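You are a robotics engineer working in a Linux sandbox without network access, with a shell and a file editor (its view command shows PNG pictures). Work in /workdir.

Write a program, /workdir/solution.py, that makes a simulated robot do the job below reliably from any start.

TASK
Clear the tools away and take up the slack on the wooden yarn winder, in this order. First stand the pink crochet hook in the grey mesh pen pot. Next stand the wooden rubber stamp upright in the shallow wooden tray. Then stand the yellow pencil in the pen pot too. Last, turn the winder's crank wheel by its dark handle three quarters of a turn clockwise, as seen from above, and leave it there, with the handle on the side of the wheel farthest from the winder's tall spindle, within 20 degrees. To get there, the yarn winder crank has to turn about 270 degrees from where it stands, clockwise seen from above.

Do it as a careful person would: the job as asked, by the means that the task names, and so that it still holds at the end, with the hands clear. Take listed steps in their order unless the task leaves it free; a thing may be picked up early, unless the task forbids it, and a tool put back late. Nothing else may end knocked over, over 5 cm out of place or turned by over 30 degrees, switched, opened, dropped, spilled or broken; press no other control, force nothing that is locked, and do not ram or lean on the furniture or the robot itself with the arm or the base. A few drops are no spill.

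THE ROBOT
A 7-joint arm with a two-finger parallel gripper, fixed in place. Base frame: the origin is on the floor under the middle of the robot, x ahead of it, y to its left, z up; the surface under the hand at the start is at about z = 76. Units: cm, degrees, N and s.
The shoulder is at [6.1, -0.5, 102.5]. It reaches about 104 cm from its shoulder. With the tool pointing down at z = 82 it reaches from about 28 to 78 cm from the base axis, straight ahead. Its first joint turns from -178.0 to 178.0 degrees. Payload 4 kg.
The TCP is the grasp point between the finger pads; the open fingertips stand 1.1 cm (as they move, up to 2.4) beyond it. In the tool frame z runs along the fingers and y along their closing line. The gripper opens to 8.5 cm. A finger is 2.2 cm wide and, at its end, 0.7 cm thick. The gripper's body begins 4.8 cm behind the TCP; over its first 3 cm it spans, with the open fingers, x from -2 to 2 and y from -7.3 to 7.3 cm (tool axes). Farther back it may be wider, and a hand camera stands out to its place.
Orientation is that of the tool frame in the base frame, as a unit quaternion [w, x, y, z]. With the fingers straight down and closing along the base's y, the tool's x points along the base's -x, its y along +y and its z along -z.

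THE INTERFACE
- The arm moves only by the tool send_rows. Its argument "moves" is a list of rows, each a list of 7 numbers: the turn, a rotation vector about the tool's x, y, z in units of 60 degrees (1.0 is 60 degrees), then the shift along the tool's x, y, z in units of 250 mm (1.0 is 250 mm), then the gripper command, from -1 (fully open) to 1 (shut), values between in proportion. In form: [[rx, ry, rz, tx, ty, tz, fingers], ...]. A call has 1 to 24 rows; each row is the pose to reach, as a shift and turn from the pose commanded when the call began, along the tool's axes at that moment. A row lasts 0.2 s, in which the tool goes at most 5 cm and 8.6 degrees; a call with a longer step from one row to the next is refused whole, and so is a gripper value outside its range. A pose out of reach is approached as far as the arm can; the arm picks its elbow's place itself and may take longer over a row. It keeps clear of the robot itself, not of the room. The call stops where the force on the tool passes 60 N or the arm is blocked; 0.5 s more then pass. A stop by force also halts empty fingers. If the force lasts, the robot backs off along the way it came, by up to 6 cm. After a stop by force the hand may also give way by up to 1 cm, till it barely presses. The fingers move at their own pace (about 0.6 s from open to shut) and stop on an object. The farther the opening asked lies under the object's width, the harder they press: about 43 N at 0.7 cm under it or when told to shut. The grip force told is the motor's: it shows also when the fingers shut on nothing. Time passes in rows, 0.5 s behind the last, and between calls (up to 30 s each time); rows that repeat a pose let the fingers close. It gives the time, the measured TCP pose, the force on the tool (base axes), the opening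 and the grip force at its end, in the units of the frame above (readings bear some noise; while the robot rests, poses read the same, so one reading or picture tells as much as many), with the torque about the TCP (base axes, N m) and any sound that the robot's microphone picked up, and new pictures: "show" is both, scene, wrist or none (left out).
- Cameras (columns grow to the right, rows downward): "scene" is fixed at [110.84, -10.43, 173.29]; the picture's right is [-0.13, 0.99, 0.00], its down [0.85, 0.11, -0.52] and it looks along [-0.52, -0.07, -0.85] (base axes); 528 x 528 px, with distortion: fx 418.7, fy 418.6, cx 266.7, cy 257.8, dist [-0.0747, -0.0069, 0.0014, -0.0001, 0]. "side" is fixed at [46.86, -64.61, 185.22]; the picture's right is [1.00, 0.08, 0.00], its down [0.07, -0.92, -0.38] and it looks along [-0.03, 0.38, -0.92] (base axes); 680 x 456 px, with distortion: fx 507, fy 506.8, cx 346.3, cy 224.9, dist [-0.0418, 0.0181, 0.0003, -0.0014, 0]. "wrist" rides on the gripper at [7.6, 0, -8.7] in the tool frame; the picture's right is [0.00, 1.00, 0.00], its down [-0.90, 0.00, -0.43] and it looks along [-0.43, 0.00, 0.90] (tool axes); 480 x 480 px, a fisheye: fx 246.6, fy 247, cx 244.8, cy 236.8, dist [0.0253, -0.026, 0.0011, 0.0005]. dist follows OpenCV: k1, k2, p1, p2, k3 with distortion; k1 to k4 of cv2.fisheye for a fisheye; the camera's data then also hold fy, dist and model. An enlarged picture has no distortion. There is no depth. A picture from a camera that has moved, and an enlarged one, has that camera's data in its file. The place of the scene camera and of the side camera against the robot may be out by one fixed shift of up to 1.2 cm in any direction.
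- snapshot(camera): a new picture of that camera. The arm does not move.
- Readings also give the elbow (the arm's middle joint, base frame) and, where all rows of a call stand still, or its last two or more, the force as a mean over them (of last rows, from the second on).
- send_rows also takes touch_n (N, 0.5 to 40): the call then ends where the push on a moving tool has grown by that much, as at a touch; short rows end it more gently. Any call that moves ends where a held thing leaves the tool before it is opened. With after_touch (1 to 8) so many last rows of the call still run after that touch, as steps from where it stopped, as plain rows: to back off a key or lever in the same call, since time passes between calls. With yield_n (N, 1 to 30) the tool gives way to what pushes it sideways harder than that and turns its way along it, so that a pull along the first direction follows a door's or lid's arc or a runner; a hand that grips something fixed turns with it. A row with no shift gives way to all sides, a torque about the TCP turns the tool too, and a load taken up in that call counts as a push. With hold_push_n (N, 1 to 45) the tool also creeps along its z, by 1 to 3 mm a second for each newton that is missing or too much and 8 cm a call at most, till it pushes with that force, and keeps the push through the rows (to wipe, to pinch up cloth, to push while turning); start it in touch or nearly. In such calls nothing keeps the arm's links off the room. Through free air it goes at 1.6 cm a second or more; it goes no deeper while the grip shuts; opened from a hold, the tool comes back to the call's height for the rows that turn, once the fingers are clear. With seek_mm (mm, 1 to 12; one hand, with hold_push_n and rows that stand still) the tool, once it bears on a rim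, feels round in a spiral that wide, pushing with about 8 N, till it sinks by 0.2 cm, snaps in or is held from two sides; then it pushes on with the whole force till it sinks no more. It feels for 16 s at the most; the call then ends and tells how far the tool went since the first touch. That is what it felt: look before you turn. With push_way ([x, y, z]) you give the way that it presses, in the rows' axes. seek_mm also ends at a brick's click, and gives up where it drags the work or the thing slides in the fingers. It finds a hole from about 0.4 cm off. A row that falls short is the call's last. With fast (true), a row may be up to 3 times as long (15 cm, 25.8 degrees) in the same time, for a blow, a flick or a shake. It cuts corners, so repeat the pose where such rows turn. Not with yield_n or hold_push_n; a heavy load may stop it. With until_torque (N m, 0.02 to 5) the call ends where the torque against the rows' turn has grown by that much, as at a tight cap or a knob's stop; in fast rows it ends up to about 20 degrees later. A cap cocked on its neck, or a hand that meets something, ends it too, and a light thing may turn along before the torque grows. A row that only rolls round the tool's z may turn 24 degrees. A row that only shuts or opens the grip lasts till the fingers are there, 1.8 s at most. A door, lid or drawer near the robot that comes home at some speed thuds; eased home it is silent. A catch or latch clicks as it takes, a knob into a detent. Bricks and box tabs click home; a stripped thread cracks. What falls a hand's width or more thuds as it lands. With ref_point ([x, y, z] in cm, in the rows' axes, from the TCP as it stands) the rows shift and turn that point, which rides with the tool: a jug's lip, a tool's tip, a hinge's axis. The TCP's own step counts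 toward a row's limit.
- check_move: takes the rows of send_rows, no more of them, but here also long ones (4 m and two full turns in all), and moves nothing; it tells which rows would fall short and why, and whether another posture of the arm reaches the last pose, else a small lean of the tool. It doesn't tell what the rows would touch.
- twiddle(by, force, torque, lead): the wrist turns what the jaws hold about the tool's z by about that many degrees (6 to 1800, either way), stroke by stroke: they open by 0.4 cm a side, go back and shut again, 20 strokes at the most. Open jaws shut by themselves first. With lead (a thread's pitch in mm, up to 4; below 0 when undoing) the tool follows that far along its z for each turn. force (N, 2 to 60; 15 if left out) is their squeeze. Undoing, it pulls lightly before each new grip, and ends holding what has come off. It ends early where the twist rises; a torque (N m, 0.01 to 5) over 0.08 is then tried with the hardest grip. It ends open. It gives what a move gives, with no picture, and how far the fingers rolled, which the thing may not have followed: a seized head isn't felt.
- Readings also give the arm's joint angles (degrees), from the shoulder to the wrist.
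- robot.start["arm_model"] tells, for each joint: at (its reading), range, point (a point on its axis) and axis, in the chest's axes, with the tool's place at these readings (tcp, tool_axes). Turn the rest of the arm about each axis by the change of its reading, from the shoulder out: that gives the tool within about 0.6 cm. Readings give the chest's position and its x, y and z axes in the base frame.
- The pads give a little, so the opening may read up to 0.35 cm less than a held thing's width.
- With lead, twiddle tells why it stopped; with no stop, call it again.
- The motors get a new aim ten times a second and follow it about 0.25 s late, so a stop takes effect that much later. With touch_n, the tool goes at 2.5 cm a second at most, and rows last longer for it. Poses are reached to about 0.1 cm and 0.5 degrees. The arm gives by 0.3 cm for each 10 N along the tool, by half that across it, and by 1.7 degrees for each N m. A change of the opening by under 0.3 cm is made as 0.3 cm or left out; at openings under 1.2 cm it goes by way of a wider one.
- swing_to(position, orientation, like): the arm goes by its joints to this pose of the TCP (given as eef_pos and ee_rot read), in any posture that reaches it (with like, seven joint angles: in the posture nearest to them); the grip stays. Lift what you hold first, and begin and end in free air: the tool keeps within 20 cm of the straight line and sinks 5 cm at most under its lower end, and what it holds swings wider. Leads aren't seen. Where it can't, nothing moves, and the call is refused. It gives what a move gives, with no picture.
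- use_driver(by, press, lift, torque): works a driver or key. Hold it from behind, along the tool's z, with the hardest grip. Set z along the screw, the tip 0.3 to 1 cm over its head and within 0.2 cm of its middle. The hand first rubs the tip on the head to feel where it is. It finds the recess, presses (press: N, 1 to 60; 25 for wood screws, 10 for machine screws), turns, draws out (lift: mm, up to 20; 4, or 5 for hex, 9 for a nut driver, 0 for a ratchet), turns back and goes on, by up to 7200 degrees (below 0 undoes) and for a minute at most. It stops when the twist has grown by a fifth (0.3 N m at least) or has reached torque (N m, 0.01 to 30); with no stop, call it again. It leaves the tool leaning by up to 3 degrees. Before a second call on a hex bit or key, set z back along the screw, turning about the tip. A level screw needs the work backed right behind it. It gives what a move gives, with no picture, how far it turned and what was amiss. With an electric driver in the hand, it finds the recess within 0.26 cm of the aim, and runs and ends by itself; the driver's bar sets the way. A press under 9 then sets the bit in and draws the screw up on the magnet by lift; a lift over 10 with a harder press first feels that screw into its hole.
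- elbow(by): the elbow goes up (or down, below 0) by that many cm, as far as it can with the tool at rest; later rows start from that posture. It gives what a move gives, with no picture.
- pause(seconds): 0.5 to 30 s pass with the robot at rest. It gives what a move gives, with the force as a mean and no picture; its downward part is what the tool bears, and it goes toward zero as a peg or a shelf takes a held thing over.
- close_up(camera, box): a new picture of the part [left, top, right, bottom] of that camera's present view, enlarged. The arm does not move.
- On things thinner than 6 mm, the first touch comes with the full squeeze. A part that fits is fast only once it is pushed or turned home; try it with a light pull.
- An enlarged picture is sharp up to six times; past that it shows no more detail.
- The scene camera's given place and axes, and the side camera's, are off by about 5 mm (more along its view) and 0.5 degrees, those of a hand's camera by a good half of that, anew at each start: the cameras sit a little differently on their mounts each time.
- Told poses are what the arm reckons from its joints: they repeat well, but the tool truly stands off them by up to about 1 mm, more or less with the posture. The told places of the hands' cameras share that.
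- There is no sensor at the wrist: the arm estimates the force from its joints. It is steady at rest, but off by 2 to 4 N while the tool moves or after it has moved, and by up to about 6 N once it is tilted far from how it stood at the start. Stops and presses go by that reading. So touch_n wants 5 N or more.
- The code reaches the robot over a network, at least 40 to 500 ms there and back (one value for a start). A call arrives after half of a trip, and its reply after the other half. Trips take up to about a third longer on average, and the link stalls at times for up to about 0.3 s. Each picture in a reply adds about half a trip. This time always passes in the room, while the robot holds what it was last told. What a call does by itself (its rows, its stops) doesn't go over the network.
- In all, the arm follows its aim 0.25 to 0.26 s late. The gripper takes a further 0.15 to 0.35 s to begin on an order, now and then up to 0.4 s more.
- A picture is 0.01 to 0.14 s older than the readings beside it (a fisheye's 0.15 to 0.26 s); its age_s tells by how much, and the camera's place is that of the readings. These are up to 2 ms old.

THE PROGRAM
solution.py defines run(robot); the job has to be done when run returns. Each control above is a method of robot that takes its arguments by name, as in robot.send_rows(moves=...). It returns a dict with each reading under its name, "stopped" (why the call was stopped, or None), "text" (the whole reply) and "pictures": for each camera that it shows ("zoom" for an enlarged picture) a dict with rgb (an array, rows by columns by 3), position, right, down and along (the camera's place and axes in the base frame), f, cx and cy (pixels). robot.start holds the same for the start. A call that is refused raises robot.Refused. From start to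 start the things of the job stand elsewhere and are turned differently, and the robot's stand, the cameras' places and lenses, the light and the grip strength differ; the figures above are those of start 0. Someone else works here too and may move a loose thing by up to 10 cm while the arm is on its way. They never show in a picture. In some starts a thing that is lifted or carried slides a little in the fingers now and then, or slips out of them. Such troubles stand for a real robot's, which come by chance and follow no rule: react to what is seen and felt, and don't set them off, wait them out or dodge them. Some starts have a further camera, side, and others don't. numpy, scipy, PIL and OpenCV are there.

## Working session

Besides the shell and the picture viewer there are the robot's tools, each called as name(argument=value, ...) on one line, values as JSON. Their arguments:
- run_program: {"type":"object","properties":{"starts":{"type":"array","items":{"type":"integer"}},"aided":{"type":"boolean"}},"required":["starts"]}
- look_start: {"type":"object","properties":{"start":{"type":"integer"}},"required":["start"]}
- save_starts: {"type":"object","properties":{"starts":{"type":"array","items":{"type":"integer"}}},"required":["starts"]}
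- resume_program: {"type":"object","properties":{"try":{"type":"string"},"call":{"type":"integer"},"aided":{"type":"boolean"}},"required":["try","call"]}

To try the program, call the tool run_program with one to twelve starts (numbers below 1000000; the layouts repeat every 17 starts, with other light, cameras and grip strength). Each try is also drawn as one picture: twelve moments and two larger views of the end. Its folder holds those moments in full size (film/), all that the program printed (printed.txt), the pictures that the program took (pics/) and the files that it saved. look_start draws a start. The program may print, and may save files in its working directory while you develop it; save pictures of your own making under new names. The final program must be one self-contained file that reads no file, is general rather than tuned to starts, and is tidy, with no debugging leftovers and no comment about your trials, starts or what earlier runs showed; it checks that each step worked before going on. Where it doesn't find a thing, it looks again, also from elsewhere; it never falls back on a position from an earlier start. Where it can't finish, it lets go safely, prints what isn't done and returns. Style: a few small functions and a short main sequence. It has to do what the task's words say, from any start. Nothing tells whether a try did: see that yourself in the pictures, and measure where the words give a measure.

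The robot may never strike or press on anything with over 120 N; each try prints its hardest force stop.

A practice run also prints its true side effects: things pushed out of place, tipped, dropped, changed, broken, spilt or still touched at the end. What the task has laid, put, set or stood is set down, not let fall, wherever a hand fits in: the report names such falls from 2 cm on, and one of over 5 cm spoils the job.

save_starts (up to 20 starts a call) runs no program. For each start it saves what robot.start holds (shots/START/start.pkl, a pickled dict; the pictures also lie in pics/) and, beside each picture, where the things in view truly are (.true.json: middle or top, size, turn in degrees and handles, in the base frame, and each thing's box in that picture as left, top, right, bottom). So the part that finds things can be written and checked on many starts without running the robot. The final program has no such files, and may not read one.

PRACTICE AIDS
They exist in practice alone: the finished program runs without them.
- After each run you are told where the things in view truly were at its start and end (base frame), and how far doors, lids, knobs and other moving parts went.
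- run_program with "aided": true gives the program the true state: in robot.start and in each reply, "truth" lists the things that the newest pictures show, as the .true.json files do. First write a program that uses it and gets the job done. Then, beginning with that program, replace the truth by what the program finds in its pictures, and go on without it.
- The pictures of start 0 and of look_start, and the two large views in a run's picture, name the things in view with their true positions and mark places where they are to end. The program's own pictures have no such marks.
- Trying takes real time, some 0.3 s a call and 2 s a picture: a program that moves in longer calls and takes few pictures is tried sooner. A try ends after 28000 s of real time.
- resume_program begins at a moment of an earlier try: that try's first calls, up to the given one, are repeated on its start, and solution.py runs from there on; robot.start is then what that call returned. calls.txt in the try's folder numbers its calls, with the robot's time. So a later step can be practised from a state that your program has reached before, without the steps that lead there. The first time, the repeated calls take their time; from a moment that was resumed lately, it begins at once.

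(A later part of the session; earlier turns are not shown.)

run_program(starts=[85004,85005,85006,85007,85008,85009,85010,85011,85012,85013,85014,85015])

```text
start 85004: the program ran to its end; ended at 503 s after 188 calls; force stops 0; side effects: none; picture: runs/031_start85004/film.png
truly, at the start (base frame, cm): crochet hook middle [27.6, 35.9, 76.3], turned 117.0 degrees; pot top [35.2, 52.9, 76.4], turned 177.0 degrees; rubber stamp middle [80.5, 23.9, 79.8], turned -44.0 degrees; wooden tray top [40.0, 78.6, 76.3], turned -145.0 degrees; pencil middle [37.4, 22.0, 76.4], turned 4.0 degrees; yarn winder crank middle [72.1, 14.5, 79.4], turned to 0.0 degrees (shut 0.0, open 360.0); index card middle [52.5, 29.5, 76.1], turned -87.0 degrees; pen pot middle [35.2, 52.9, 80.9], turned 177.0 degrees; ink pad middle [56.5, 15.0, 76.8], turned -90.0 degrees; yarn winder spindle middle [72.5, 26.5, 83.0], turned to 0.0 degrees (shut 0.0, open 360.0); loose yarn middle [65.7, 42.9, 77.3]
truly, at the end (base frame, cm): crochet hook middle [34.9, 54.0, 82.8], turned 127.0 degrees; pot top [35.1, 52.9, 76.4], turned 177.0 degrees; rubber stamp middle [39.3, 79.0, 80.2], turned 125.0 degrees; wooden tray top [40.0, 78.6, 76.3], turned -145.0 degrees; pencil middle [36.8, 52.6, 83.6], turned 2.0 degrees; yarn winder crank middle [72.5, 14.1, 79.4], turned to 264.2 degrees (shut 0.0, open 360.0); yarn winder spindle middle [72.5, 26.5, 83.0], turned to 792.7 degrees (shut 0.0, open 360.0); loose yarn middle [66.9, 35.9, 79.4]; ink pad middle [56.5, 15.0, 76.8], turned -90.0 degrees; index card middle [52.5, 29.5, 76.1], turned -87.0 degrees; box lid middle [86.5, 37.5, 83.1], turned -86.0 degrees; gift box middle [86.5, 37.5, 80.1], turned -86.0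 degrees; desk lamp middle [99.5, 29.4, 98.8], turned -165.0 degrees; desk lamp switch middle [96.9, 21.2, 78.2], slid to -0.0 (shut 0.0, open 0.2); kitchen scale tare button middle [88.9, 49.5, 77.9], slid to -0.0 (shut 0.0, open 0.2)
truly, parts that move: yarn winder crank turns from 0 (shut) to 360 (open) degrees: 0 at the start, -1.2 to 264.2 on the way, 264.2 at the end; yarn winder spindle turns from 0 (shut) to 360 (open) degrees: 0 at the start, -3.6 to 792.7 on the way, 792.7 at the end; kitchen scale tare button slides from 0 (shut) to 2 (open) mm: -0 at the start, -0 to -0 on the way, -0 at the end; desk lamp switch slides from 0 (shut) to 2 (open) mm: -0 at the start, -0 to -0 on the way, -0 at the end; cream second upper arch turns from 0 (shut) to 180 (open) degrees: 168 at the start, 168 to 168 on the way, 168 at the end; cream second lower arch turns from 0 (shut) to 180 (open) degrees: 168 at the start, 168 to 168 on the way, 168 at the end
the rubber stamp slipped out
the rubber stamp slipped out
Done.

start 85005: the program ran to its end; ended at 603 s after 237 calls; force stops 0; side effects: none; picture: runs/031_start85005/film.png
truly, at the start (base frame, cm): crochet hook middle [43.6, 30.7, 76.3], turned 10.0 degrees; pot top [61.3, 34.7, 76.4], turned -11.0 degrees; rubber stamp middle [69.9, 24.5, 80.0], turned -145.0 degrees; wooden tray top [46.8, 64.9, 76.3], turned 50.0 degrees; pencil middle [40.0, 17.2, 76.4], turned -42.0 degrees; yarn winder crank middle [82.1, 4.5, 79.4], turned to 0.0 degrees (shut 0.0, open 360.0); wooden tray middle [46.8, 64.9, 77.5], turned 50.0 degrees; pen pot middle [61.3, 34.7, 80.9], turned -11.0 degrees
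truly, at the end (base frame, cm): crochet hook middle [61.3, 35.1, 82.6], turned -85.0 degrees; pot top [61.3, 34.2, 76.4], turned -11.0 degrees; rubber stamp middle [46.4, 64.8, 80.2], turned 20.0 degrees; wooden tray top [46.8, 64.9, 76.3], turned 50.0 degrees; pencil middle [62.0, 35.8, 83.5], turned -85.0 degrees; yarn winder crank middle [82.5, 4.1, 79.4], turned to 274.5 degrees (shut 0.0, open 360.0); yarn winder spindle middle [82.5, 16.5, 83.0], turned to 823.6 degrees (shut 0.0, open 360.0); ink pad middle [66.5, 5.0, 76.8], turned -90.0 degrees; loose yarn middle [77.0, 25.7, 79.4]; index card middle [62.5, 19.5, 76.1], turned -87.0 degrees; pen pot middle [61.3, 34.2, 80.9], turned -11.0 degrees; box lid middle [96.5, 27.5, 83.1], turned -86.0 degrees; gift box middle [96.5, 27.5, 80.1], turned -86.0 degrees; desk lamp middle [109.5, 19.4, 98.8], turned -165.0 degrees; desk lamp switch middle [106.9, 11.2, 78.2], slid to -0.0 (shut 0.0, open 0.2)
truly, parts that move: yarn winder crank turns from 0 (shut) to 360 (open) degrees: 0 at the start, 0 to 274.5 on the way, 274.5 at the end; yarn winder spindle turns from 0 (shut) to 360 (open) degrees: 0 at the start, 0 to 823.6 on the way, 823.6 at the end; desk lamp switch slides from 0 (shut) to 2 (open) mm: -0 at the start, -0 to -0 on the way, -0 at the end; kitchen scale tare button slides from 0 (shut) to 2 (open) mm: -0 at the start, -0 to -0 on the way, -0 at the end; cream second upper arch turns from 0 (shut) to 180 (open) degrees: 168 at the start, 168 to 168 on the way, 168 at the end; cream second lower arch turns from 0 (shut) to 180 (open) degrees: 168 at the start, 168 to 168 on the way, 168 at the end
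the rubber stamp slipped out
the rubber stamp is not where it was
the pencil slipped out
Done.

start 85006: the program ran to its end; ended at 379 s after 172 calls; force stops 0; side effects: none; picture: runs/031_start85006/film.png
truly, at the start (base frame, cm): crochet hook middle [17.5, -43.8, 76.3], turned -150.0 degrees; pot top [38.8, -29.2, 76.4], turned 145.0 degrees; rubber stamp middle [21.3, -81.8, 79.8], turned -2.0 degrees; wooden tray top [72.1, -44.7, 76.3], turned 32.0 degrees; pencil middle [28.3, -39.3, 76.4], turned -82.0 degrees; yarn winder crank middle [14.5, -72.1, 79.4], turned to 0.0 degrees (shut 0.0, open 360.0); ink pad middle [15.0, -56.5, 76.8], turned -180.0 degrees; index card middle [29.5, -52.5, 76.1], turned -177.0 degrees; yarn winder spindle middle [26.5, -72.5, 83.0], turned to 0.0 degrees (shut 0.0, open 360.0); pen pot middle [38.8, -29.2, 80.9], turned 145.0 degrees
truly, at the end (base frame, cm): crochet hook middle [37.3, -29.8, 82.5], turned 58.0 degrees; pot top [37.8, -29.0, 76.4], turned 150.0 degrees; rubber stamp middle [71.7, -44.4, 80.2], turned 72.0 degrees; wooden tray top [72.1, -44.7, 76.3], turned 32.0 degrees; pencil middle [38.7, -27.5, 83.7], turned 31.0 degrees; yarn winder crank middle [14.1, -72.5, 79.4], turned to 270.5 degrees (shut 0.0, open 360.0); yarn winder spindle middle [26.5, -72.5, 83.0], turned to 811.5 degrees (shut 0.0, open 360.0); loose yarn middle [35.7, -67.2, 79.6]; ink pad middle [15.0, -56.5, 76.8], turned -180.0 degrees; index card middle [29.5, -52.5, 76.1], turned -177.0 degrees; box lid middle [37.5, -86.5, 83.1], turned -176.0 degrees; gift box middle [37.5, -86.5, 80.1], turned -176.0 degrees; desk lamp middle [29.4, -99.5, 98.8], turned 105.0 degrees; desk lamp switch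 middle [21.3, -96.9, 78.2], slid to -0.0 (shut 0.0, open 0.2); kitchen scale tare button middle [49.5, -88.9, 77.9], slid to -0.0 (shut 0.0, open 0.2)
truly, parts that move: yarn winder crank turns from 0 (shut) to 360 (open) degrees: 0 at the start, -5.6 to 283.9 on the way, 270.5 at the end; yarn winder spindle turns from 0 (shut) to 360 (open) degrees: 0 at the start, -16.8 to 851.7 on the way, 811.5 at the end; desk lamp switch slides from 0 (shut) to 2 (open) mm: -0 at the start, -0 to -0 on the way, -0 at the end; kitchen scale tare button slides from 0 (shut) to 2 (open) mm: -0 at the start, -0 to -0 on the way, -0 at the end; cream second upper arch turns from 0 (shut) to 180 (open) degrees: 168 at the start, 168 to 168 on the way, 168 at the end; cream second lower arch turns from 0 (shut) to 180 (open) degrees: 168 at the start, 168 to 168 on the way, 168 at the end
Done.

start 85007: the program ran to its end; ended at 374 s after 161 calls; force stops 0; side effects: none; picture: runs/031_start85007/film.png
truly, at the start (base frame, cm): crochet hook middle [45.6, 4.4, 76.3], turned 159.0 degrees; pot top [67.6, 26.5, 76.4], turned -56.0 degrees; rubber stamp middle [75.9, 0.5, 80.0], turned 80.0 degrees; wooden tray top [81.5, 42.7, 76.3], turned 100.0 degrees; pencil middle [52.2, 20.7, 76.4], turned -144.0 degrees; yarn winder crank middle [68.3, -19.5, 79.4], turned to 0.0 degrees (shut 0.0, open 360.0); pen pot middle [67.6, 26.5, 80.9], turned -56.0 degrees; index card middle [65.1, 5.0, 76.1], turned -132.0 degrees; ink pad middle [57.6, -8.1, 76.8], turned -135.0 degrees
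truly, at the end (base frame, cm): crochet hook middle [67.7, 27.3, 82.6], turned -97.0 degrees; pot top [67.6, 26.4, 76.4], turned -56.0 degrees; rubber stamp middle [81.5, 43.0, 80.2], turned 143.0 degrees; wooden tray top [81.5, 42.7, 76.3], turned 100.0 degrees; pencil middle [66.9, 28.1, 83.6], turned 81.0 degrees; yarn winder crank middle [68.3, -20.1, 79.4], turned to 274.1 degrees (shut 0.0, open 360.0); yarn winder spindle middle [77.1, -11.3, 83.0], turned to 822.3 degrees (shut 0.0, open 360.0); loose yarn middle [79.7, -0.9, 79.4]; ink pad middle [57.6, -8.1, 76.8], turned -135.0 degrees; index card middle [65.1, 5.0, 76.1], turned -132.0 degrees; box lid middle [94.8, -13.4, 83.1], turned -131.0 degrees; gift box middle [94.8, -13.4, 80.1], turned -131.0 degrees; desk lamp middle [98.3, -28.3, 98.8], turned 150.0 degrees; desk lamp switch middle [90.6, -32.2, 78.2], slid to -0.0 (shut 0.0, open 0.2); kitchen scale tare button middle [104.9, -6.6, 77.9], slid to -0.0 (shut 0.0, open 0.2); pen pot middle [67.6, 26.4, 80.9], turned -56.0 degrees
truly, parts that move: yarn winder crank turns from 0 (shut) to 360 (open) degrees: 0 at the start, -0.4 to 274.1 on the way, 274.1 at the end; yarn winder spindle turns from 0 (shut) to 360 (open) degrees: 0 at the start, -1.3 to 822.3 on the way, 822.3 at the end; kitchen scale tare button slides from 0 (shut) to 2 (open) mm: -0 at the start, -0 to -0 on the way, -0 at the end; desk lamp switch slides from 0 (shut) to 2 (open) mm: -0 at the start, -0 to -0 on the way, -0 at the end; cream second upper arch turns from 0 (shut) to 180 (open) degrees: 168 at the start, 168 to 168 on the way, 168 at the end; cream second lower arch turns from 0 (shut) to 180 (open) degrees: 168 at the start, 168 to 168 on the way, 168 at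 the end
Done.

start 85008: the program ran to its end; ended at 329 s after 148 calls; force stops 0; side effects: none; picture: runs/031_start85008/film.png
truly, at the start (base frame, cm): crochet hook middle [34.9, -29.7, 76.3], turned -171.0 degrees; pot top [48.8, -6.8, 76.4], turned 54.0 degrees; rubber stamp middle [68.5, -34.8, 79.9], turned 149.0 degrees; wooden tray top [76.7, 7.4, 76.3], turned 16.0 degrees; pencil middle [44.2, -13.6, 76.4], turned -57.0 degrees; yarn winder crank middle [61.2, -54.8, 79.4], turned to 0.0 degrees (shut 0.0, open 360.0); pen pot middle [48.8, -6.8, 80.9], turned 54.0 degrees; index card middle [58.0, -30.4, 76.1], turned -132.0 degrees; ink pad middle [50.5, -43.5, 76.8], turned -135.0 degrees; loose yarn middle [76.8, -30.2, 77.3]; yarn winder spindle middle [70.0, -46.7, 83.0], turned to 0.0 degrees (shut 0.0, open 360.0); wooden tray middle [76.7, 7.4, 77.5], turned 16.0 degrees
truly, at the end (base frame, cm): crochet hook middle [48.6, -7.6, 82.5], turned 84.0 degrees; pot top [48.8, -6.7, 76.4], turned 54.0 degrees; rubber stamp middle [76.3, 7.7, 80.2], turned -162.0 degrees; wooden tray top [76.7, 7.4, 76.3], turned 16.0 degrees; pencil middle [49.2, -5.0, 83.7], turned 48.0 degrees; yarn winder crank middle [61.3, -55.5, 79.4], turned to 264.8 degrees (shut 0.0, open 360.0); yarn winder spindle middle [70.0, -46.7, 83.0], turned to 794.5 degrees (shut 0.0, open 360.0); ink pad middle [50.5, -43.5, 76.8], turned -135.0 degrees; loose yarn middle [72.7, -36.1, 79.4]; index card middle [58.0, -30.4, 76.1], turned -132.0 degrees; box lid middle [87.7, -48.8, 83.1], turned -131.0 degrees; gift box middle [87.7, -48.8, 80.1], turned -131.0 degrees; desk lamp middle [91.2, -63.7, 98.8], turned 150.0 degrees; desk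 lamp switch middle [83.5, -67.6, 78.2], slid to -0.0 (shut 0.0, open 0.2); pen pot middle [48.8, -6.7, 80.9], turned 54.0 degrees
truly, parts that move: yarn winder crank turns from 0 (shut) to 360 (open) degrees: 0 at the start, -1.9 to 264.8 on the way, 264.8 at the end; yarn winder spindle turns from 0 (shut) to 360 (open) degrees: 0 at the start, -5.8 to 794.5 on the way, 794.5 at the end; desk lamp switch slides from 0 (shut) to 2 (open) mm: -0 at the start, -0 to -0 on the way, -0 at the end; cream second upper arch turns from 0 (shut) to 180 (open) degrees: 168 at the start, 168 to 168 on the way, 168 at the end; cream second lower arch turns from 0 (shut) to 180 (open) degrees: 168 at the start, 168 to 168 on the way, 168 at the end; kitchen scale tare button slides from 0 (shut) to 2 (open) mm: -0 at the start, -0 to -0 on the way, -0 at the end
Done.

start 85009: the program ran to its end; ended at 572 s after 223 calls; force stops 0; side effects: none; picture: runs/031_start85009/film.png
truly, at the start (base frame, cm): crochet hook middle [39.8, 9.1, 76.3], turned -164.0 degrees; pot top [60.6, 35.4, 76.4], turned -154.0 degrees; rubber stamp middle [61.0, 20.5, 79.8], turned 163.0 degrees; wooden tray top [50.5, 64.5, 76.3], turned -153.0 degrees; pencil middle [42.4, -6.0, 76.4], turned 134.0 degrees; yarn winder crank middle [82.1, -5.5, 79.4], turned to 0.0 degrees (shut 0.0, open 360.0); pen pot middle [60.6, 35.4, 80.9], turned -154.0 degrees; index card middle [62.5, 9.5, 76.1], turned -87.0 degrees; loose yarn middle [75.7, 22.9, 77.3]
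truly, at the end (base frame, cm): crochet hook middle [60.8, 36.2, 82.5], turned -93.0 degrees; pot top [60.6, 35.3, 76.4], turned -154.0 degrees; rubber stamp middle [50.4, 63.8, 80.2], turned 7.0 degrees; wooden tray top [50.5, 64.5, 76.3], turned -153.0 degrees; pencil middle [59.8, 37.0, 83.6], turned -98.0 degrees; yarn winder crank middle [82.5, -5.9, 79.4], turned to 266.2 degrees (shut 0.0, open 360.0); yarn winder spindle middle [82.5, 6.5, 83.0], turned to 798.5 degrees (shut 0.0, open 360.0); loose yarn middle [77.0, 15.9, 79.4]; ink pad middle [66.5, -5.0, 76.8], turned -90.0 degrees; index card middle [62.5, 9.5, 76.1], turned -87.0 degrees; box lid middle [96.5, 17.5, 83.1], turned -86.0 degrees; gift box middle [96.5, 17.5, 80.1], turned -86.0 degrees; pen pot middle [60.6, 35.3, 80.9], turned -154.0 degrees; desk lamp middle [109.5, 9.4, 98.8], turned -165.0 degrees; desk lamp switch middle [106.9, 1.2, 78.2], slid to -0.0 (shut 0.0, open 0.2); kitchen scale tare button middle [98.9, 29.5, 77.9], slid to -0.0 (shut 0.0, open 0.2)
truly, parts that move: yarn winder crank turns from 0 (shut) to 360 (open) degrees: 0 at the start, 0 to 266.2 on the way, 266.2 at the end; yarn winder spindle turns from 0 (shut) to 360 (open) degrees: 0 at the start, 0 to 798.5 on the way, 798.5 at the end; desk lamp switch slides from 0 (shut) to 2 (open) mm: -0 at the start, -0 to -0 on the way, -0 at the end; kitchen scale tare button slides from 0 (shut) to 2 (open) mm: -0 at the start, -0 to -0 on the way, -0 at the end; cream second upper arch turns from 0 (shut) to 180 (open) degrees: 168 at the start, 168 to 168 on the way, 168 at the end; cream second lower arch turns from 0 (shut) to 180 (open) degrees: 168 at the start, 168 to 168 on the way, 168 at the end
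the rubber stamp slipped out
the rubber stamp slipped out
Done.

start 85010: the program ran to its end; ended at 355 s after 160 calls; force stops 0; side effects: none; picture: runs/031_start85010/film.png
truly, at the start (base frame, cm): crochet hook middle [33.1, 45.8, 76.3], turned 167.0 degrees; pot top [48.4, 52.2, 76.4], turned -85.0 degrees; rubber stamp middle [62.9, 40.6, 79.8], turned 99.0 degrees; wooden tray top [42.9, 74.4, 76.3], turned -86.0 degrees; pencil middle [35.6, 26.3, 76.4], turned 52.0 degrees; yarn winder crank middle [72.1, 24.5, 79.4], turned to 0.0 degrees (shut 0.0, open 360.0); pen pot middle [48.4, 52.2, 80.9], turned -85.0 degrees
truly, at the end (base frame, cm): crochet hook middle [48.8, 53.4, 82.8], turned 108.0 degrees; pot top [48.4, 52.2, 76.4], turned -85.0 degrees; rubber stamp middle [43.1, 74.4, 80.2], turned 169.0 degrees; wooden tray top [42.9, 74.4, 76.3], turned -86.0 degrees; pencil middle [47.3, 53.5, 83.6], turned 108.0 degrees; yarn winder crank middle [72.5, 24.1, 79.4], turned to 270.0 degrees (shut 0.0, open 360.0); yarn winder spindle middle [72.5, 36.5, 83.0], turned to 810.1 degrees (shut 0.0, open 360.0); loose yarn middle [67.0, 45.8, 79.4]; ink pad middle [56.5, 25.0, 76.8], turned -90.0 degrees; index card middle [52.5, 39.5, 76.1], turned -87.0 degrees; box lid middle [86.5, 47.5, 83.1], turned -86.0 degrees; gift box middle [86.5, 47.5, 80.1], turned -86.0 degrees; pen pot middle [48.4, 52.2, 80.9], turned -85.0 degrees; desk lamp middle [99.5, 39.4, 98.8], turned -165.0 degrees; desk lamp switch middle [96.9, 31.3, 78.2], slid to -0.0 (shut 0.0, open 0.2); kitchen scale tare button middle [88.9, 59.5, 77.9], slid to -0.0 (shut 0.0, open 0.2)
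truly, parts that move: yarn winder crank turns from 0 (shut) to 360 (open) degrees: 0 at the start, -1.8 to 270 on the way, 270 at the end; yarn winder spindle turns from 0 (shut) to 360 (open) degrees: 0 at the start, -5.3 to 810.1 on the way, 810.1 at the end; desk lamp switch slides from 0 (shut) to 2 (open) mm: -0 at the start, -0 to -0 on the way, -0 at the end; kitchen scale tare button slides from 0 (shut) to 2 (open) mm: -0 at the start, -0 to -0 on the way, -0 at the end; cream second upper arch turns from 0 (shut) to 180 (open) degrees: 168 at the start, 168 to 168 on the way, 168 at the end; cream second lower arch turns from 0 (shut) to 180 (open) degrees: 168 at the start, 168 to 168 on the way, 168 at the end
Done.

start 85011: the program ran to its end; ended at 533 s after 226 calls; force stops 0; side effects: none; picture: runs/031_start85011/film.png
truly, at the start (base frame, cm): crochet hook middle [49.3, -7.0, 76.3], turned -3.0 degrees; pot top [37.0, 18.3, 76.4], turned 125.0 degrees; rubber stamp middle [70.2, 3.8, 79.9], turned 52.0 degrees; wooden tray top [46.5, 55.0, 76.3], turned -109.0 degrees; pencil middle [45.9, -11.6, 76.4], turned -170.0 degrees; yarn winder crank middle [82.1, -15.5, 79.4], turned to 0.0 degrees (shut 0.0, open 360.0); pen pot middle [37.0, 18.3, 80.9], turned 125.0 degrees; wooden tray middle [46.5, 55.0, 77.5], turned -109.0 degrees; loose yarn middle [75.7, 12.9, 77.3]; index card middle [62.5, -0.5, 76.1], turned -87.0 degrees
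truly, at the end (base frame, cm): crochet hook middle [36.7, 18.8, 82.5], turned -55.0 degrees; pot top [37.1, 18.1, 76.4], turned 125.0 degrees; rubber stamp middle [47.0, 55.4, 80.2], turned -124.0 degrees; wooden tray top [46.5, 55.0, 76.3], turned -109.0 degrees; pencil middle [38.3, 16.7, 83.7], turned -79.0 degrees; yarn winder crank middle [82.5, -15.9, 79.4], turned to 273.9 degrees (shut 0.0, open 360.0); yarn winder spindle middle [82.5, -3.5, 83.0], turned to 821.7 degrees (shut 0.0, open 360.0); loose yarn middle [77.0, 5.8, 79.4]; ink pad middle [66.5, -15.0, 76.8], turned -90.0 degrees; index card middle [62.5, -0.5, 76.1], turned -87.0 degrees; box lid middle [96.5, 7.5, 83.1], turned -86.0 degrees; gift box middle [96.5, 7.5, 80.1], turned -86.0 degrees; desk lamp middle [109.5, -0.6, 98.8], turned -165.0 degrees; desk lamp switch middle [106.9, -8.8, 78.2], slid to -0.0 (shut 0.0, open 0.2); kitchen scale tare button middle [98.9, 19.5, 77.9], slid to -0.0 (shut 0.0, open 0.2)
truly, parts that move: yarn winder crank turns from 0 (shut) to 360 (open) degrees: 0 at the start, 0 to 273.9 on the way, 273.9 at the end; yarn winder spindle turns from 0 (shut) to 360 (open) degrees: 0 at the start, 0 to 821.7 on the way, 821.7 at the end; desk lamp switch slides from 0 (shut) to 2 (open) mm: -0 at the start, -0 to -0 on the way, -0 at the end; kitchen scale tare button slides from 0 (shut) to 2 (open) mm: -0 at the start, -0 to -0 on the way, -0 at the end; cream second upper arch turns from 0 (shut) to 180 (open) degrees: 168 at the start, 168 to 168 on the way, 168 at the end; cream second lower arch turns from 0 (shut) to 180 (open) degrees: 168 at the start, 168 to 168 on the way, 168 at the end
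the rubber stamp slipped out
the fingers did not close on the rubber stamp
the pencil slipped out
Done.

start 85012: the program ran to its end; ended at 360 s after 152 calls; force stops 0; side effects: none; picture: runs/031_start85012/film.png
truly, at the start (base frame, cm): crochet hook middle [35.6, 28.4, 76.3], turned -15.0 degrees; pot top [42.4, 40.3, 76.4], turned 20.0 degrees; rubber stamp middle [82.1, 10.2, 79.8], turned 126.0 degrees; wooden tray top [33.7, 69.1, 76.3], turned -36.0 degrees; pencil middle [30.0, 18.0, 76.4], turned -160.0 degrees; yarn winder crank middle [72.1, 4.5, 79.4], turned to 0.0 degrees (shut 0.0, open 360.0); ink pad middle [56.5, 5.0, 76.8], turned -90.0 degrees; index card middle [52.5, 19.5, 76.1], turned -87.0 degrees; yarn winder spindle middle [72.5, 16.5, 83.0], turned to 0.0 degrees (shut 0.0, open 360.0)
truly, at the end (base frame, cm): crochet hook middle [42.0, 41.3, 82.7], turned 108.0 degrees; pot top [42.4, 40.3, 76.4], turned 20.0 degrees; rubber stamp middle [33.7, 69.3, 80.2], turned -171.0 degrees; wooden tray top [33.7, 69.1, 76.3], turned -36.0 degrees; pencil middle [43.8, 39.3, 83.6], turned 173.0 degrees; yarn winder crank middle [72.5, 4.1, 79.4], turned to 266.1 degrees (shut 0.0, open 360.0); yarn winder spindle middle [72.5, 16.5, 83.0], turned to 798.2 degrees (shut 0.0, open 360.0); loose yarn middle [66.9, 25.9, 79.4]; ink pad middle [56.5, 5.0, 76.8], turned -90.0 degrees; index card middle [52.5, 19.5, 76.1], turned -87.0 degrees; box lid middle [86.5, 27.5, 83.1], turned -86.0 degrees; gift box middle [86.5, 27.5, 80.1], turned -86.0 degrees; desk lamp middle [99.5, 19.4, 98.8], turned -165.0 degrees; desk lamp switch middle [96.9, 11.2, 78.2], slid to -0.0 (shut 0.0, open 0.2); kitchen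 scale tare button middle [88.9, 39.5, 77.9], slid to -0.0 (shut 0.0, open 0.2); pen pot middle [42.4, 40.3, 80.9], turned 20.0 degrees
truly, parts that move: yarn winder crank turns from 0 (shut) to 360 (open) degrees: 0 at the start, -1 to 266.1 on the way, 266.1 at the end; yarn winder spindle turns from 0 (shut) to 360 (open) degrees: 0 at the start, -2.9 to 798.2 on the way, 798.2 at the end; desk lamp switch slides from 0 (shut) to 2 (open) mm: -0 at the start, -0 to -0 on the way, -0 at the end; kitchen scale tare button slides from 0 (shut) to 2 (open) mm: -0 at the start, -0 to -0 on the way, -0 at the end; cream second upper arch turns from 0 (shut) to 180 (open) degrees: 168 at the start, 168 to 168 on the way, 168 at the end; cream second lower arch turns from 0 (shut) to 180 (open) degrees: 168 at the start, 168 to 168 on the way, 168 at the end
Done.

start 85013: the program ran to its end; ended at 390 s after 149 calls; force stops 0; side effects: none; picture: runs/031_start85013/film.png
truly, at the start (base frame, cm): crochet hook middle [43.7, 16.2, 76.3], turned -145.0 degrees; pot top [51.9, 45.7, 76.4], turned -55.0 degrees; rubber stamp middle [68.4, 18.1, 79.9], turned 157.0 degrees; wooden tray top [45.0, 70.1, 76.3], turned -52.0 degrees; pencil middle [48.3, 24.8, 76.4], turned -176.0 degrees; yarn winder crank middle [77.1, -0.5, 79.4], turned to 0.0 degrees (shut 0.0, open 360.0); pen pot middle [51.9, 45.7, 80.9], turned -55.0 degrees
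truly, at the end (base frame, cm): crochet hook middle [52.3, 44.6, 82.5], turned -86.0 degrees; pot top [52.3, 43.7, 76.4], turned -56.0 degrees; rubber stamp middle [44.4, 70.1, 80.2], turned -83.0 degrees; wooden tray top [45.0, 70.1, 76.3], turned -52.0 degrees; pencil middle [53.0, 45.4, 83.7], turned 97.0 degrees; yarn winder crank middle [77.5, -0.9, 79.4], turned to 268.9 degrees (shut 0.0, open 360.0); yarn winder spindle middle [77.5, 11.5, 83.0], turned to 806.7 degrees (shut 0.0, open 360.0); loose yarn middle [72.0, 20.9, 79.4]; ink pad middle [61.5, 0.0, 76.8], turned -90.0 degrees; index card middle [57.5, 14.5, 76.1], turned -87.0 degrees; box lid middle [91.5, 22.5, 83.1], turned -86.0 degrees; gift box middle [91.5, 22.5, 80.1], turned -86.0 degrees; desk lamp middle [104.5, 14.4, 98.8], turned -165.0 degrees; desk lamp switch middle [101.9, 6.2, 78.2], slid to -0.0 (shut 0.0, open 0.2); kitchen scale tare button middle [93.9, 34.5, 77.9], slid to -0.0 (shut 0.0, open 0.2)
truly, parts that move: yarn winder crank turns from 0 (shut) to 360 (open) degrees: 0 at the start, -3.7 to 268.9 on the way, 268.9 at the end; yarn winder spindle turns from 0 (shut) to 360 (open) degrees: 0 at the start, -11.1 to 806.7 on the way, 806.7 at the end; desk lamp switch slides from 0 (shut) to 2 (open) mm: -0 at the start, -0 to -0 on the way, -0 at the end; kitchen scale tare button slides from 0 (shut) to 2 (open) mm: -0 at the start, -0 to -0 on the way, -0 at the end; cream second upper arch turns from 0 (shut) to 180 (open) degrees: 168 at the start, 168 to 168 on the way, 168 at the end; cream second lower arch turns from 0 (shut) to 180 (open) degrees: 168 at the start, 168 to 168 on the way, 168 at the end
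Done.

start 85014: the program ran to its end; ended at 463 s after 174 calls; force stops 0; side effects: none; picture: runs/031_start85014/film.png
truly, at the start (base frame, cm): crochet hook middle [50.4, -10.6, 76.3], turned -48.0 degrees; pot top [75.6, -10.8, 76.4], turned -89.0 degrees; rubber stamp middle [66.8, -40.1, 77.4], turned -19.0 degrees; wooden tray top [83.5, 22.3, 76.3], turned -2.0 degrees; pencil middle [37.6, -20.8, 76.4], turned -73.0 degrees; yarn winder crank middle [61.2, -54.8, 79.4], turned to 0.0 degrees (shut 0.0, open 360.0)
truly, at the end (base frame, cm): crochet hook middle [76.2, -11.3, 82.7], turned -68.0 degrees; pot top [75.4, -10.4, 76.4], turned -89.0 degrees; rubber stamp middle [83.5, 22.5, 80.2], turned 148.0 degrees; wooden tray top [83.5, 22.3, 76.3], turned -2.0 degrees; pencil middle [75.2, -12.4, 83.8], turned -60.0 degrees; yarn winder crank middle [61.2, -55.5, 79.4], turned to 268.0 degrees (shut 0.0, open 360.0); yarn winder spindle middle [70.0, -46.7, 83.0], turned to 804.0 degrees (shut 0.0, open 360.0); ink pad middle [50.5, -43.5, 76.8], turned -135.0 degrees; loose yarn middle [72.8, -36.1, 79.5]; index card middle [58.0, -30.4, 76.1], turned -132.0 degrees; box lid middle [87.7, -48.8, 83.1], turned -131.0 degrees; gift box middle [87.7, -48.8, 80.1], turned -131.0 degrees; desk lamp middle [91.2, -63.7, 98.8], turned 150.0 degrees; desk lamp switch middle [83.5, -67.6, 78.2], slid to -0.0 (shut 0.0, open 0.2); pen pot middle [75.4, -10.4, 80.9], turned -89.0 degrees
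truly, parts that move: yarn winder crank turns from 0 (shut) to 360 (open) degrees: 0 at the start, -2.9 to 268 on the way, 268 at the end; yarn winder spindle turns from 0 (shut) to 360 (open) degrees: 0 at the start, -8.6 to 804 on the way, 804 at the end; desk lamp switch slides from 0 (shut) to 2 (open) mm: -0 at the start, -0 to -0 on the way, -0 at the end; cream second upper arch turns from 0 (shut) to 180 (open) degrees: 168 at the start, 168 to 168 on the way, 168 at the end; cream second lower arch turns from 0 (shut) to 180 (open) degrees: 168 at the start, 168 to 168 on the way, 168 at the end; kitchen scale tare button slides from 0 (shut) to 2 (open) mm: -0 at the start, -0 to -0 on the way, -0 at the end; cream first upper arch turns from 0 (shut) to 180 (open) degrees: 172 at the start, 172 to 172 on the way, 172 at the end
Done.

start 85015: the program ran to its end; ended at 365 s after 150 calls; force stops 0; side effects: none; picture: runs/031_start85015/film.png
truly, at the start (base frame, cm): crochet hook middle [26.2, 30.6, 76.3], turned -124.0 degrees; pot top [37.2, 44.6, 76.4], turned -171.0 degrees; rubber stamp middle [54.9, 42.9, 79.8], turned 21.0 degrees; wooden tray top [35.5, 70.8, 76.3], turned 127.0 degrees; pencil middle [36.0, 16.2, 76.4], turned 69.0 degrees; yarn winder crank middle [72.1, 14.5, 79.4], turned to 0.0 degrees (shut 0.0, open 360.0); pen pot middle [37.2, 44.6, 80.9], turned -171.0 degrees; index card middle [52.5, 29.5, 76.1], turned -87.0 degrees; ink pad middle [56.5, 15.0, 76.8], turned -90.0 degrees; yarn winder spindle middle [72.5, 26.5, 83.0], turned to 0.0 degrees (shut 0.0, open 360.0); loose yarn middle [65.7, 42.9, 77.3]
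truly, at the end (base frame, cm): crochet hook middle [37.2, 44.4, 82.5], turned -51.0 degrees; pot top [37.7, 43.7, 76.4], turned -171.0 degrees; rubber stamp middle [35.3, 70.7, 80.2], turned 82.0 degrees; wooden tray top [35.5, 70.8, 76.3], turned 127.0 degrees; pencil middle [36.1, 44.5, 83.7], turned 126.0 degrees; yarn winder crank middle [72.6, 14.1, 79.4], turned to 261.9 degrees (shut 0.0, open 360.0); yarn winder spindle middle [72.5, 26.5, 83.0], turned to 785.6 degrees (shut 0.0, open 360.0); loose yarn middle [66.9, 36.0, 79.3]; ink pad middle [56.5, 15.0, 76.8], turned -90.0 degrees; index card middle [52.5, 29.5, 76.1], turned -87.0 degrees; box lid middle [86.5, 37.5, 83.1], turned -86.0 degrees; gift box middle [86.5, 37.5, 80.1], turned -86.0 degrees; desk lamp middle [99.5, 29.4, 98.8], turned -165.0 degrees; desk lamp switch middle [96.9, 21.2, 78.2], slid to -0.0 (shut 0.0, open 0.2); pen pot middle [37.7, 43.7, 80.9], turned -171.0 degrees; kitchen scale tare button middle [88.9, 49.5, 77.9], slid to -0.0 (shut 0.0, open 0.2)
truly, parts that move: yarn winder crank turns from 0 (shut) to 360 (open) degrees: 0 at the start, 0 to 261.9 on the way, 261.9 at the end; yarn winder spindle turns from 0 (shut) to 360 (open) degrees: 0 at the start, 0 to 785.6 on the way, 785.6 at the end; desk lamp switch slides from 0 (shut) to 2 (open) mm: -0 at the start, -0 to -0 on the way, -0 at the end; kitchen scale tare button slides from 0 (shut) to 2 (open) mm: -0 at the start, -0 to -0 on the way, -0 at the end; cream second upper arch turns from 0 (shut) to 180 (open) degrees: 168 at the start, 168 to 168 on the way, 168 at the end; cream second lower arch turns from 0 (shut) to 180 (open) degrees: 168 at the start, 168 to 168 on the way, 168 at the end
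Done.
```

```bash
cd /workdir && md5sum solution.py solution_v8.py runs/031_start85011/solution.py && tail -14 solution.py
```

```text
aef298e17ee5d2c70a1c68fc674f6b48  solution.py
aef298e17ee5d2c70a1c68fc674f6b48  solution_v8.py
aef298e17ee5d2c70a1c68fc674f6b48  runs/031_start85011/solution.py


def run(robot):
    bench = Bench(robot)
    bench.survey()
    steps = [("stand the crochet hook in the pen pot", stand_in_pot, HOOK),
             ("stand the stamp in the tray", stand_in_tray, STAMP),
             ("stand the pencil in the pen pot", stand_in_pot, PENCIL),
             ("turn the crank", turn_crank, WINDER)]
    while steps and finish(bench, *steps[0][1:]):
        steps.pop(0)
    with contextlib.suppress(Trouble, robot.Refused):
        bench.let_go()
    print("Not done: " + "; ".join(step[0] for step in steps) if steps else "Done.")
```

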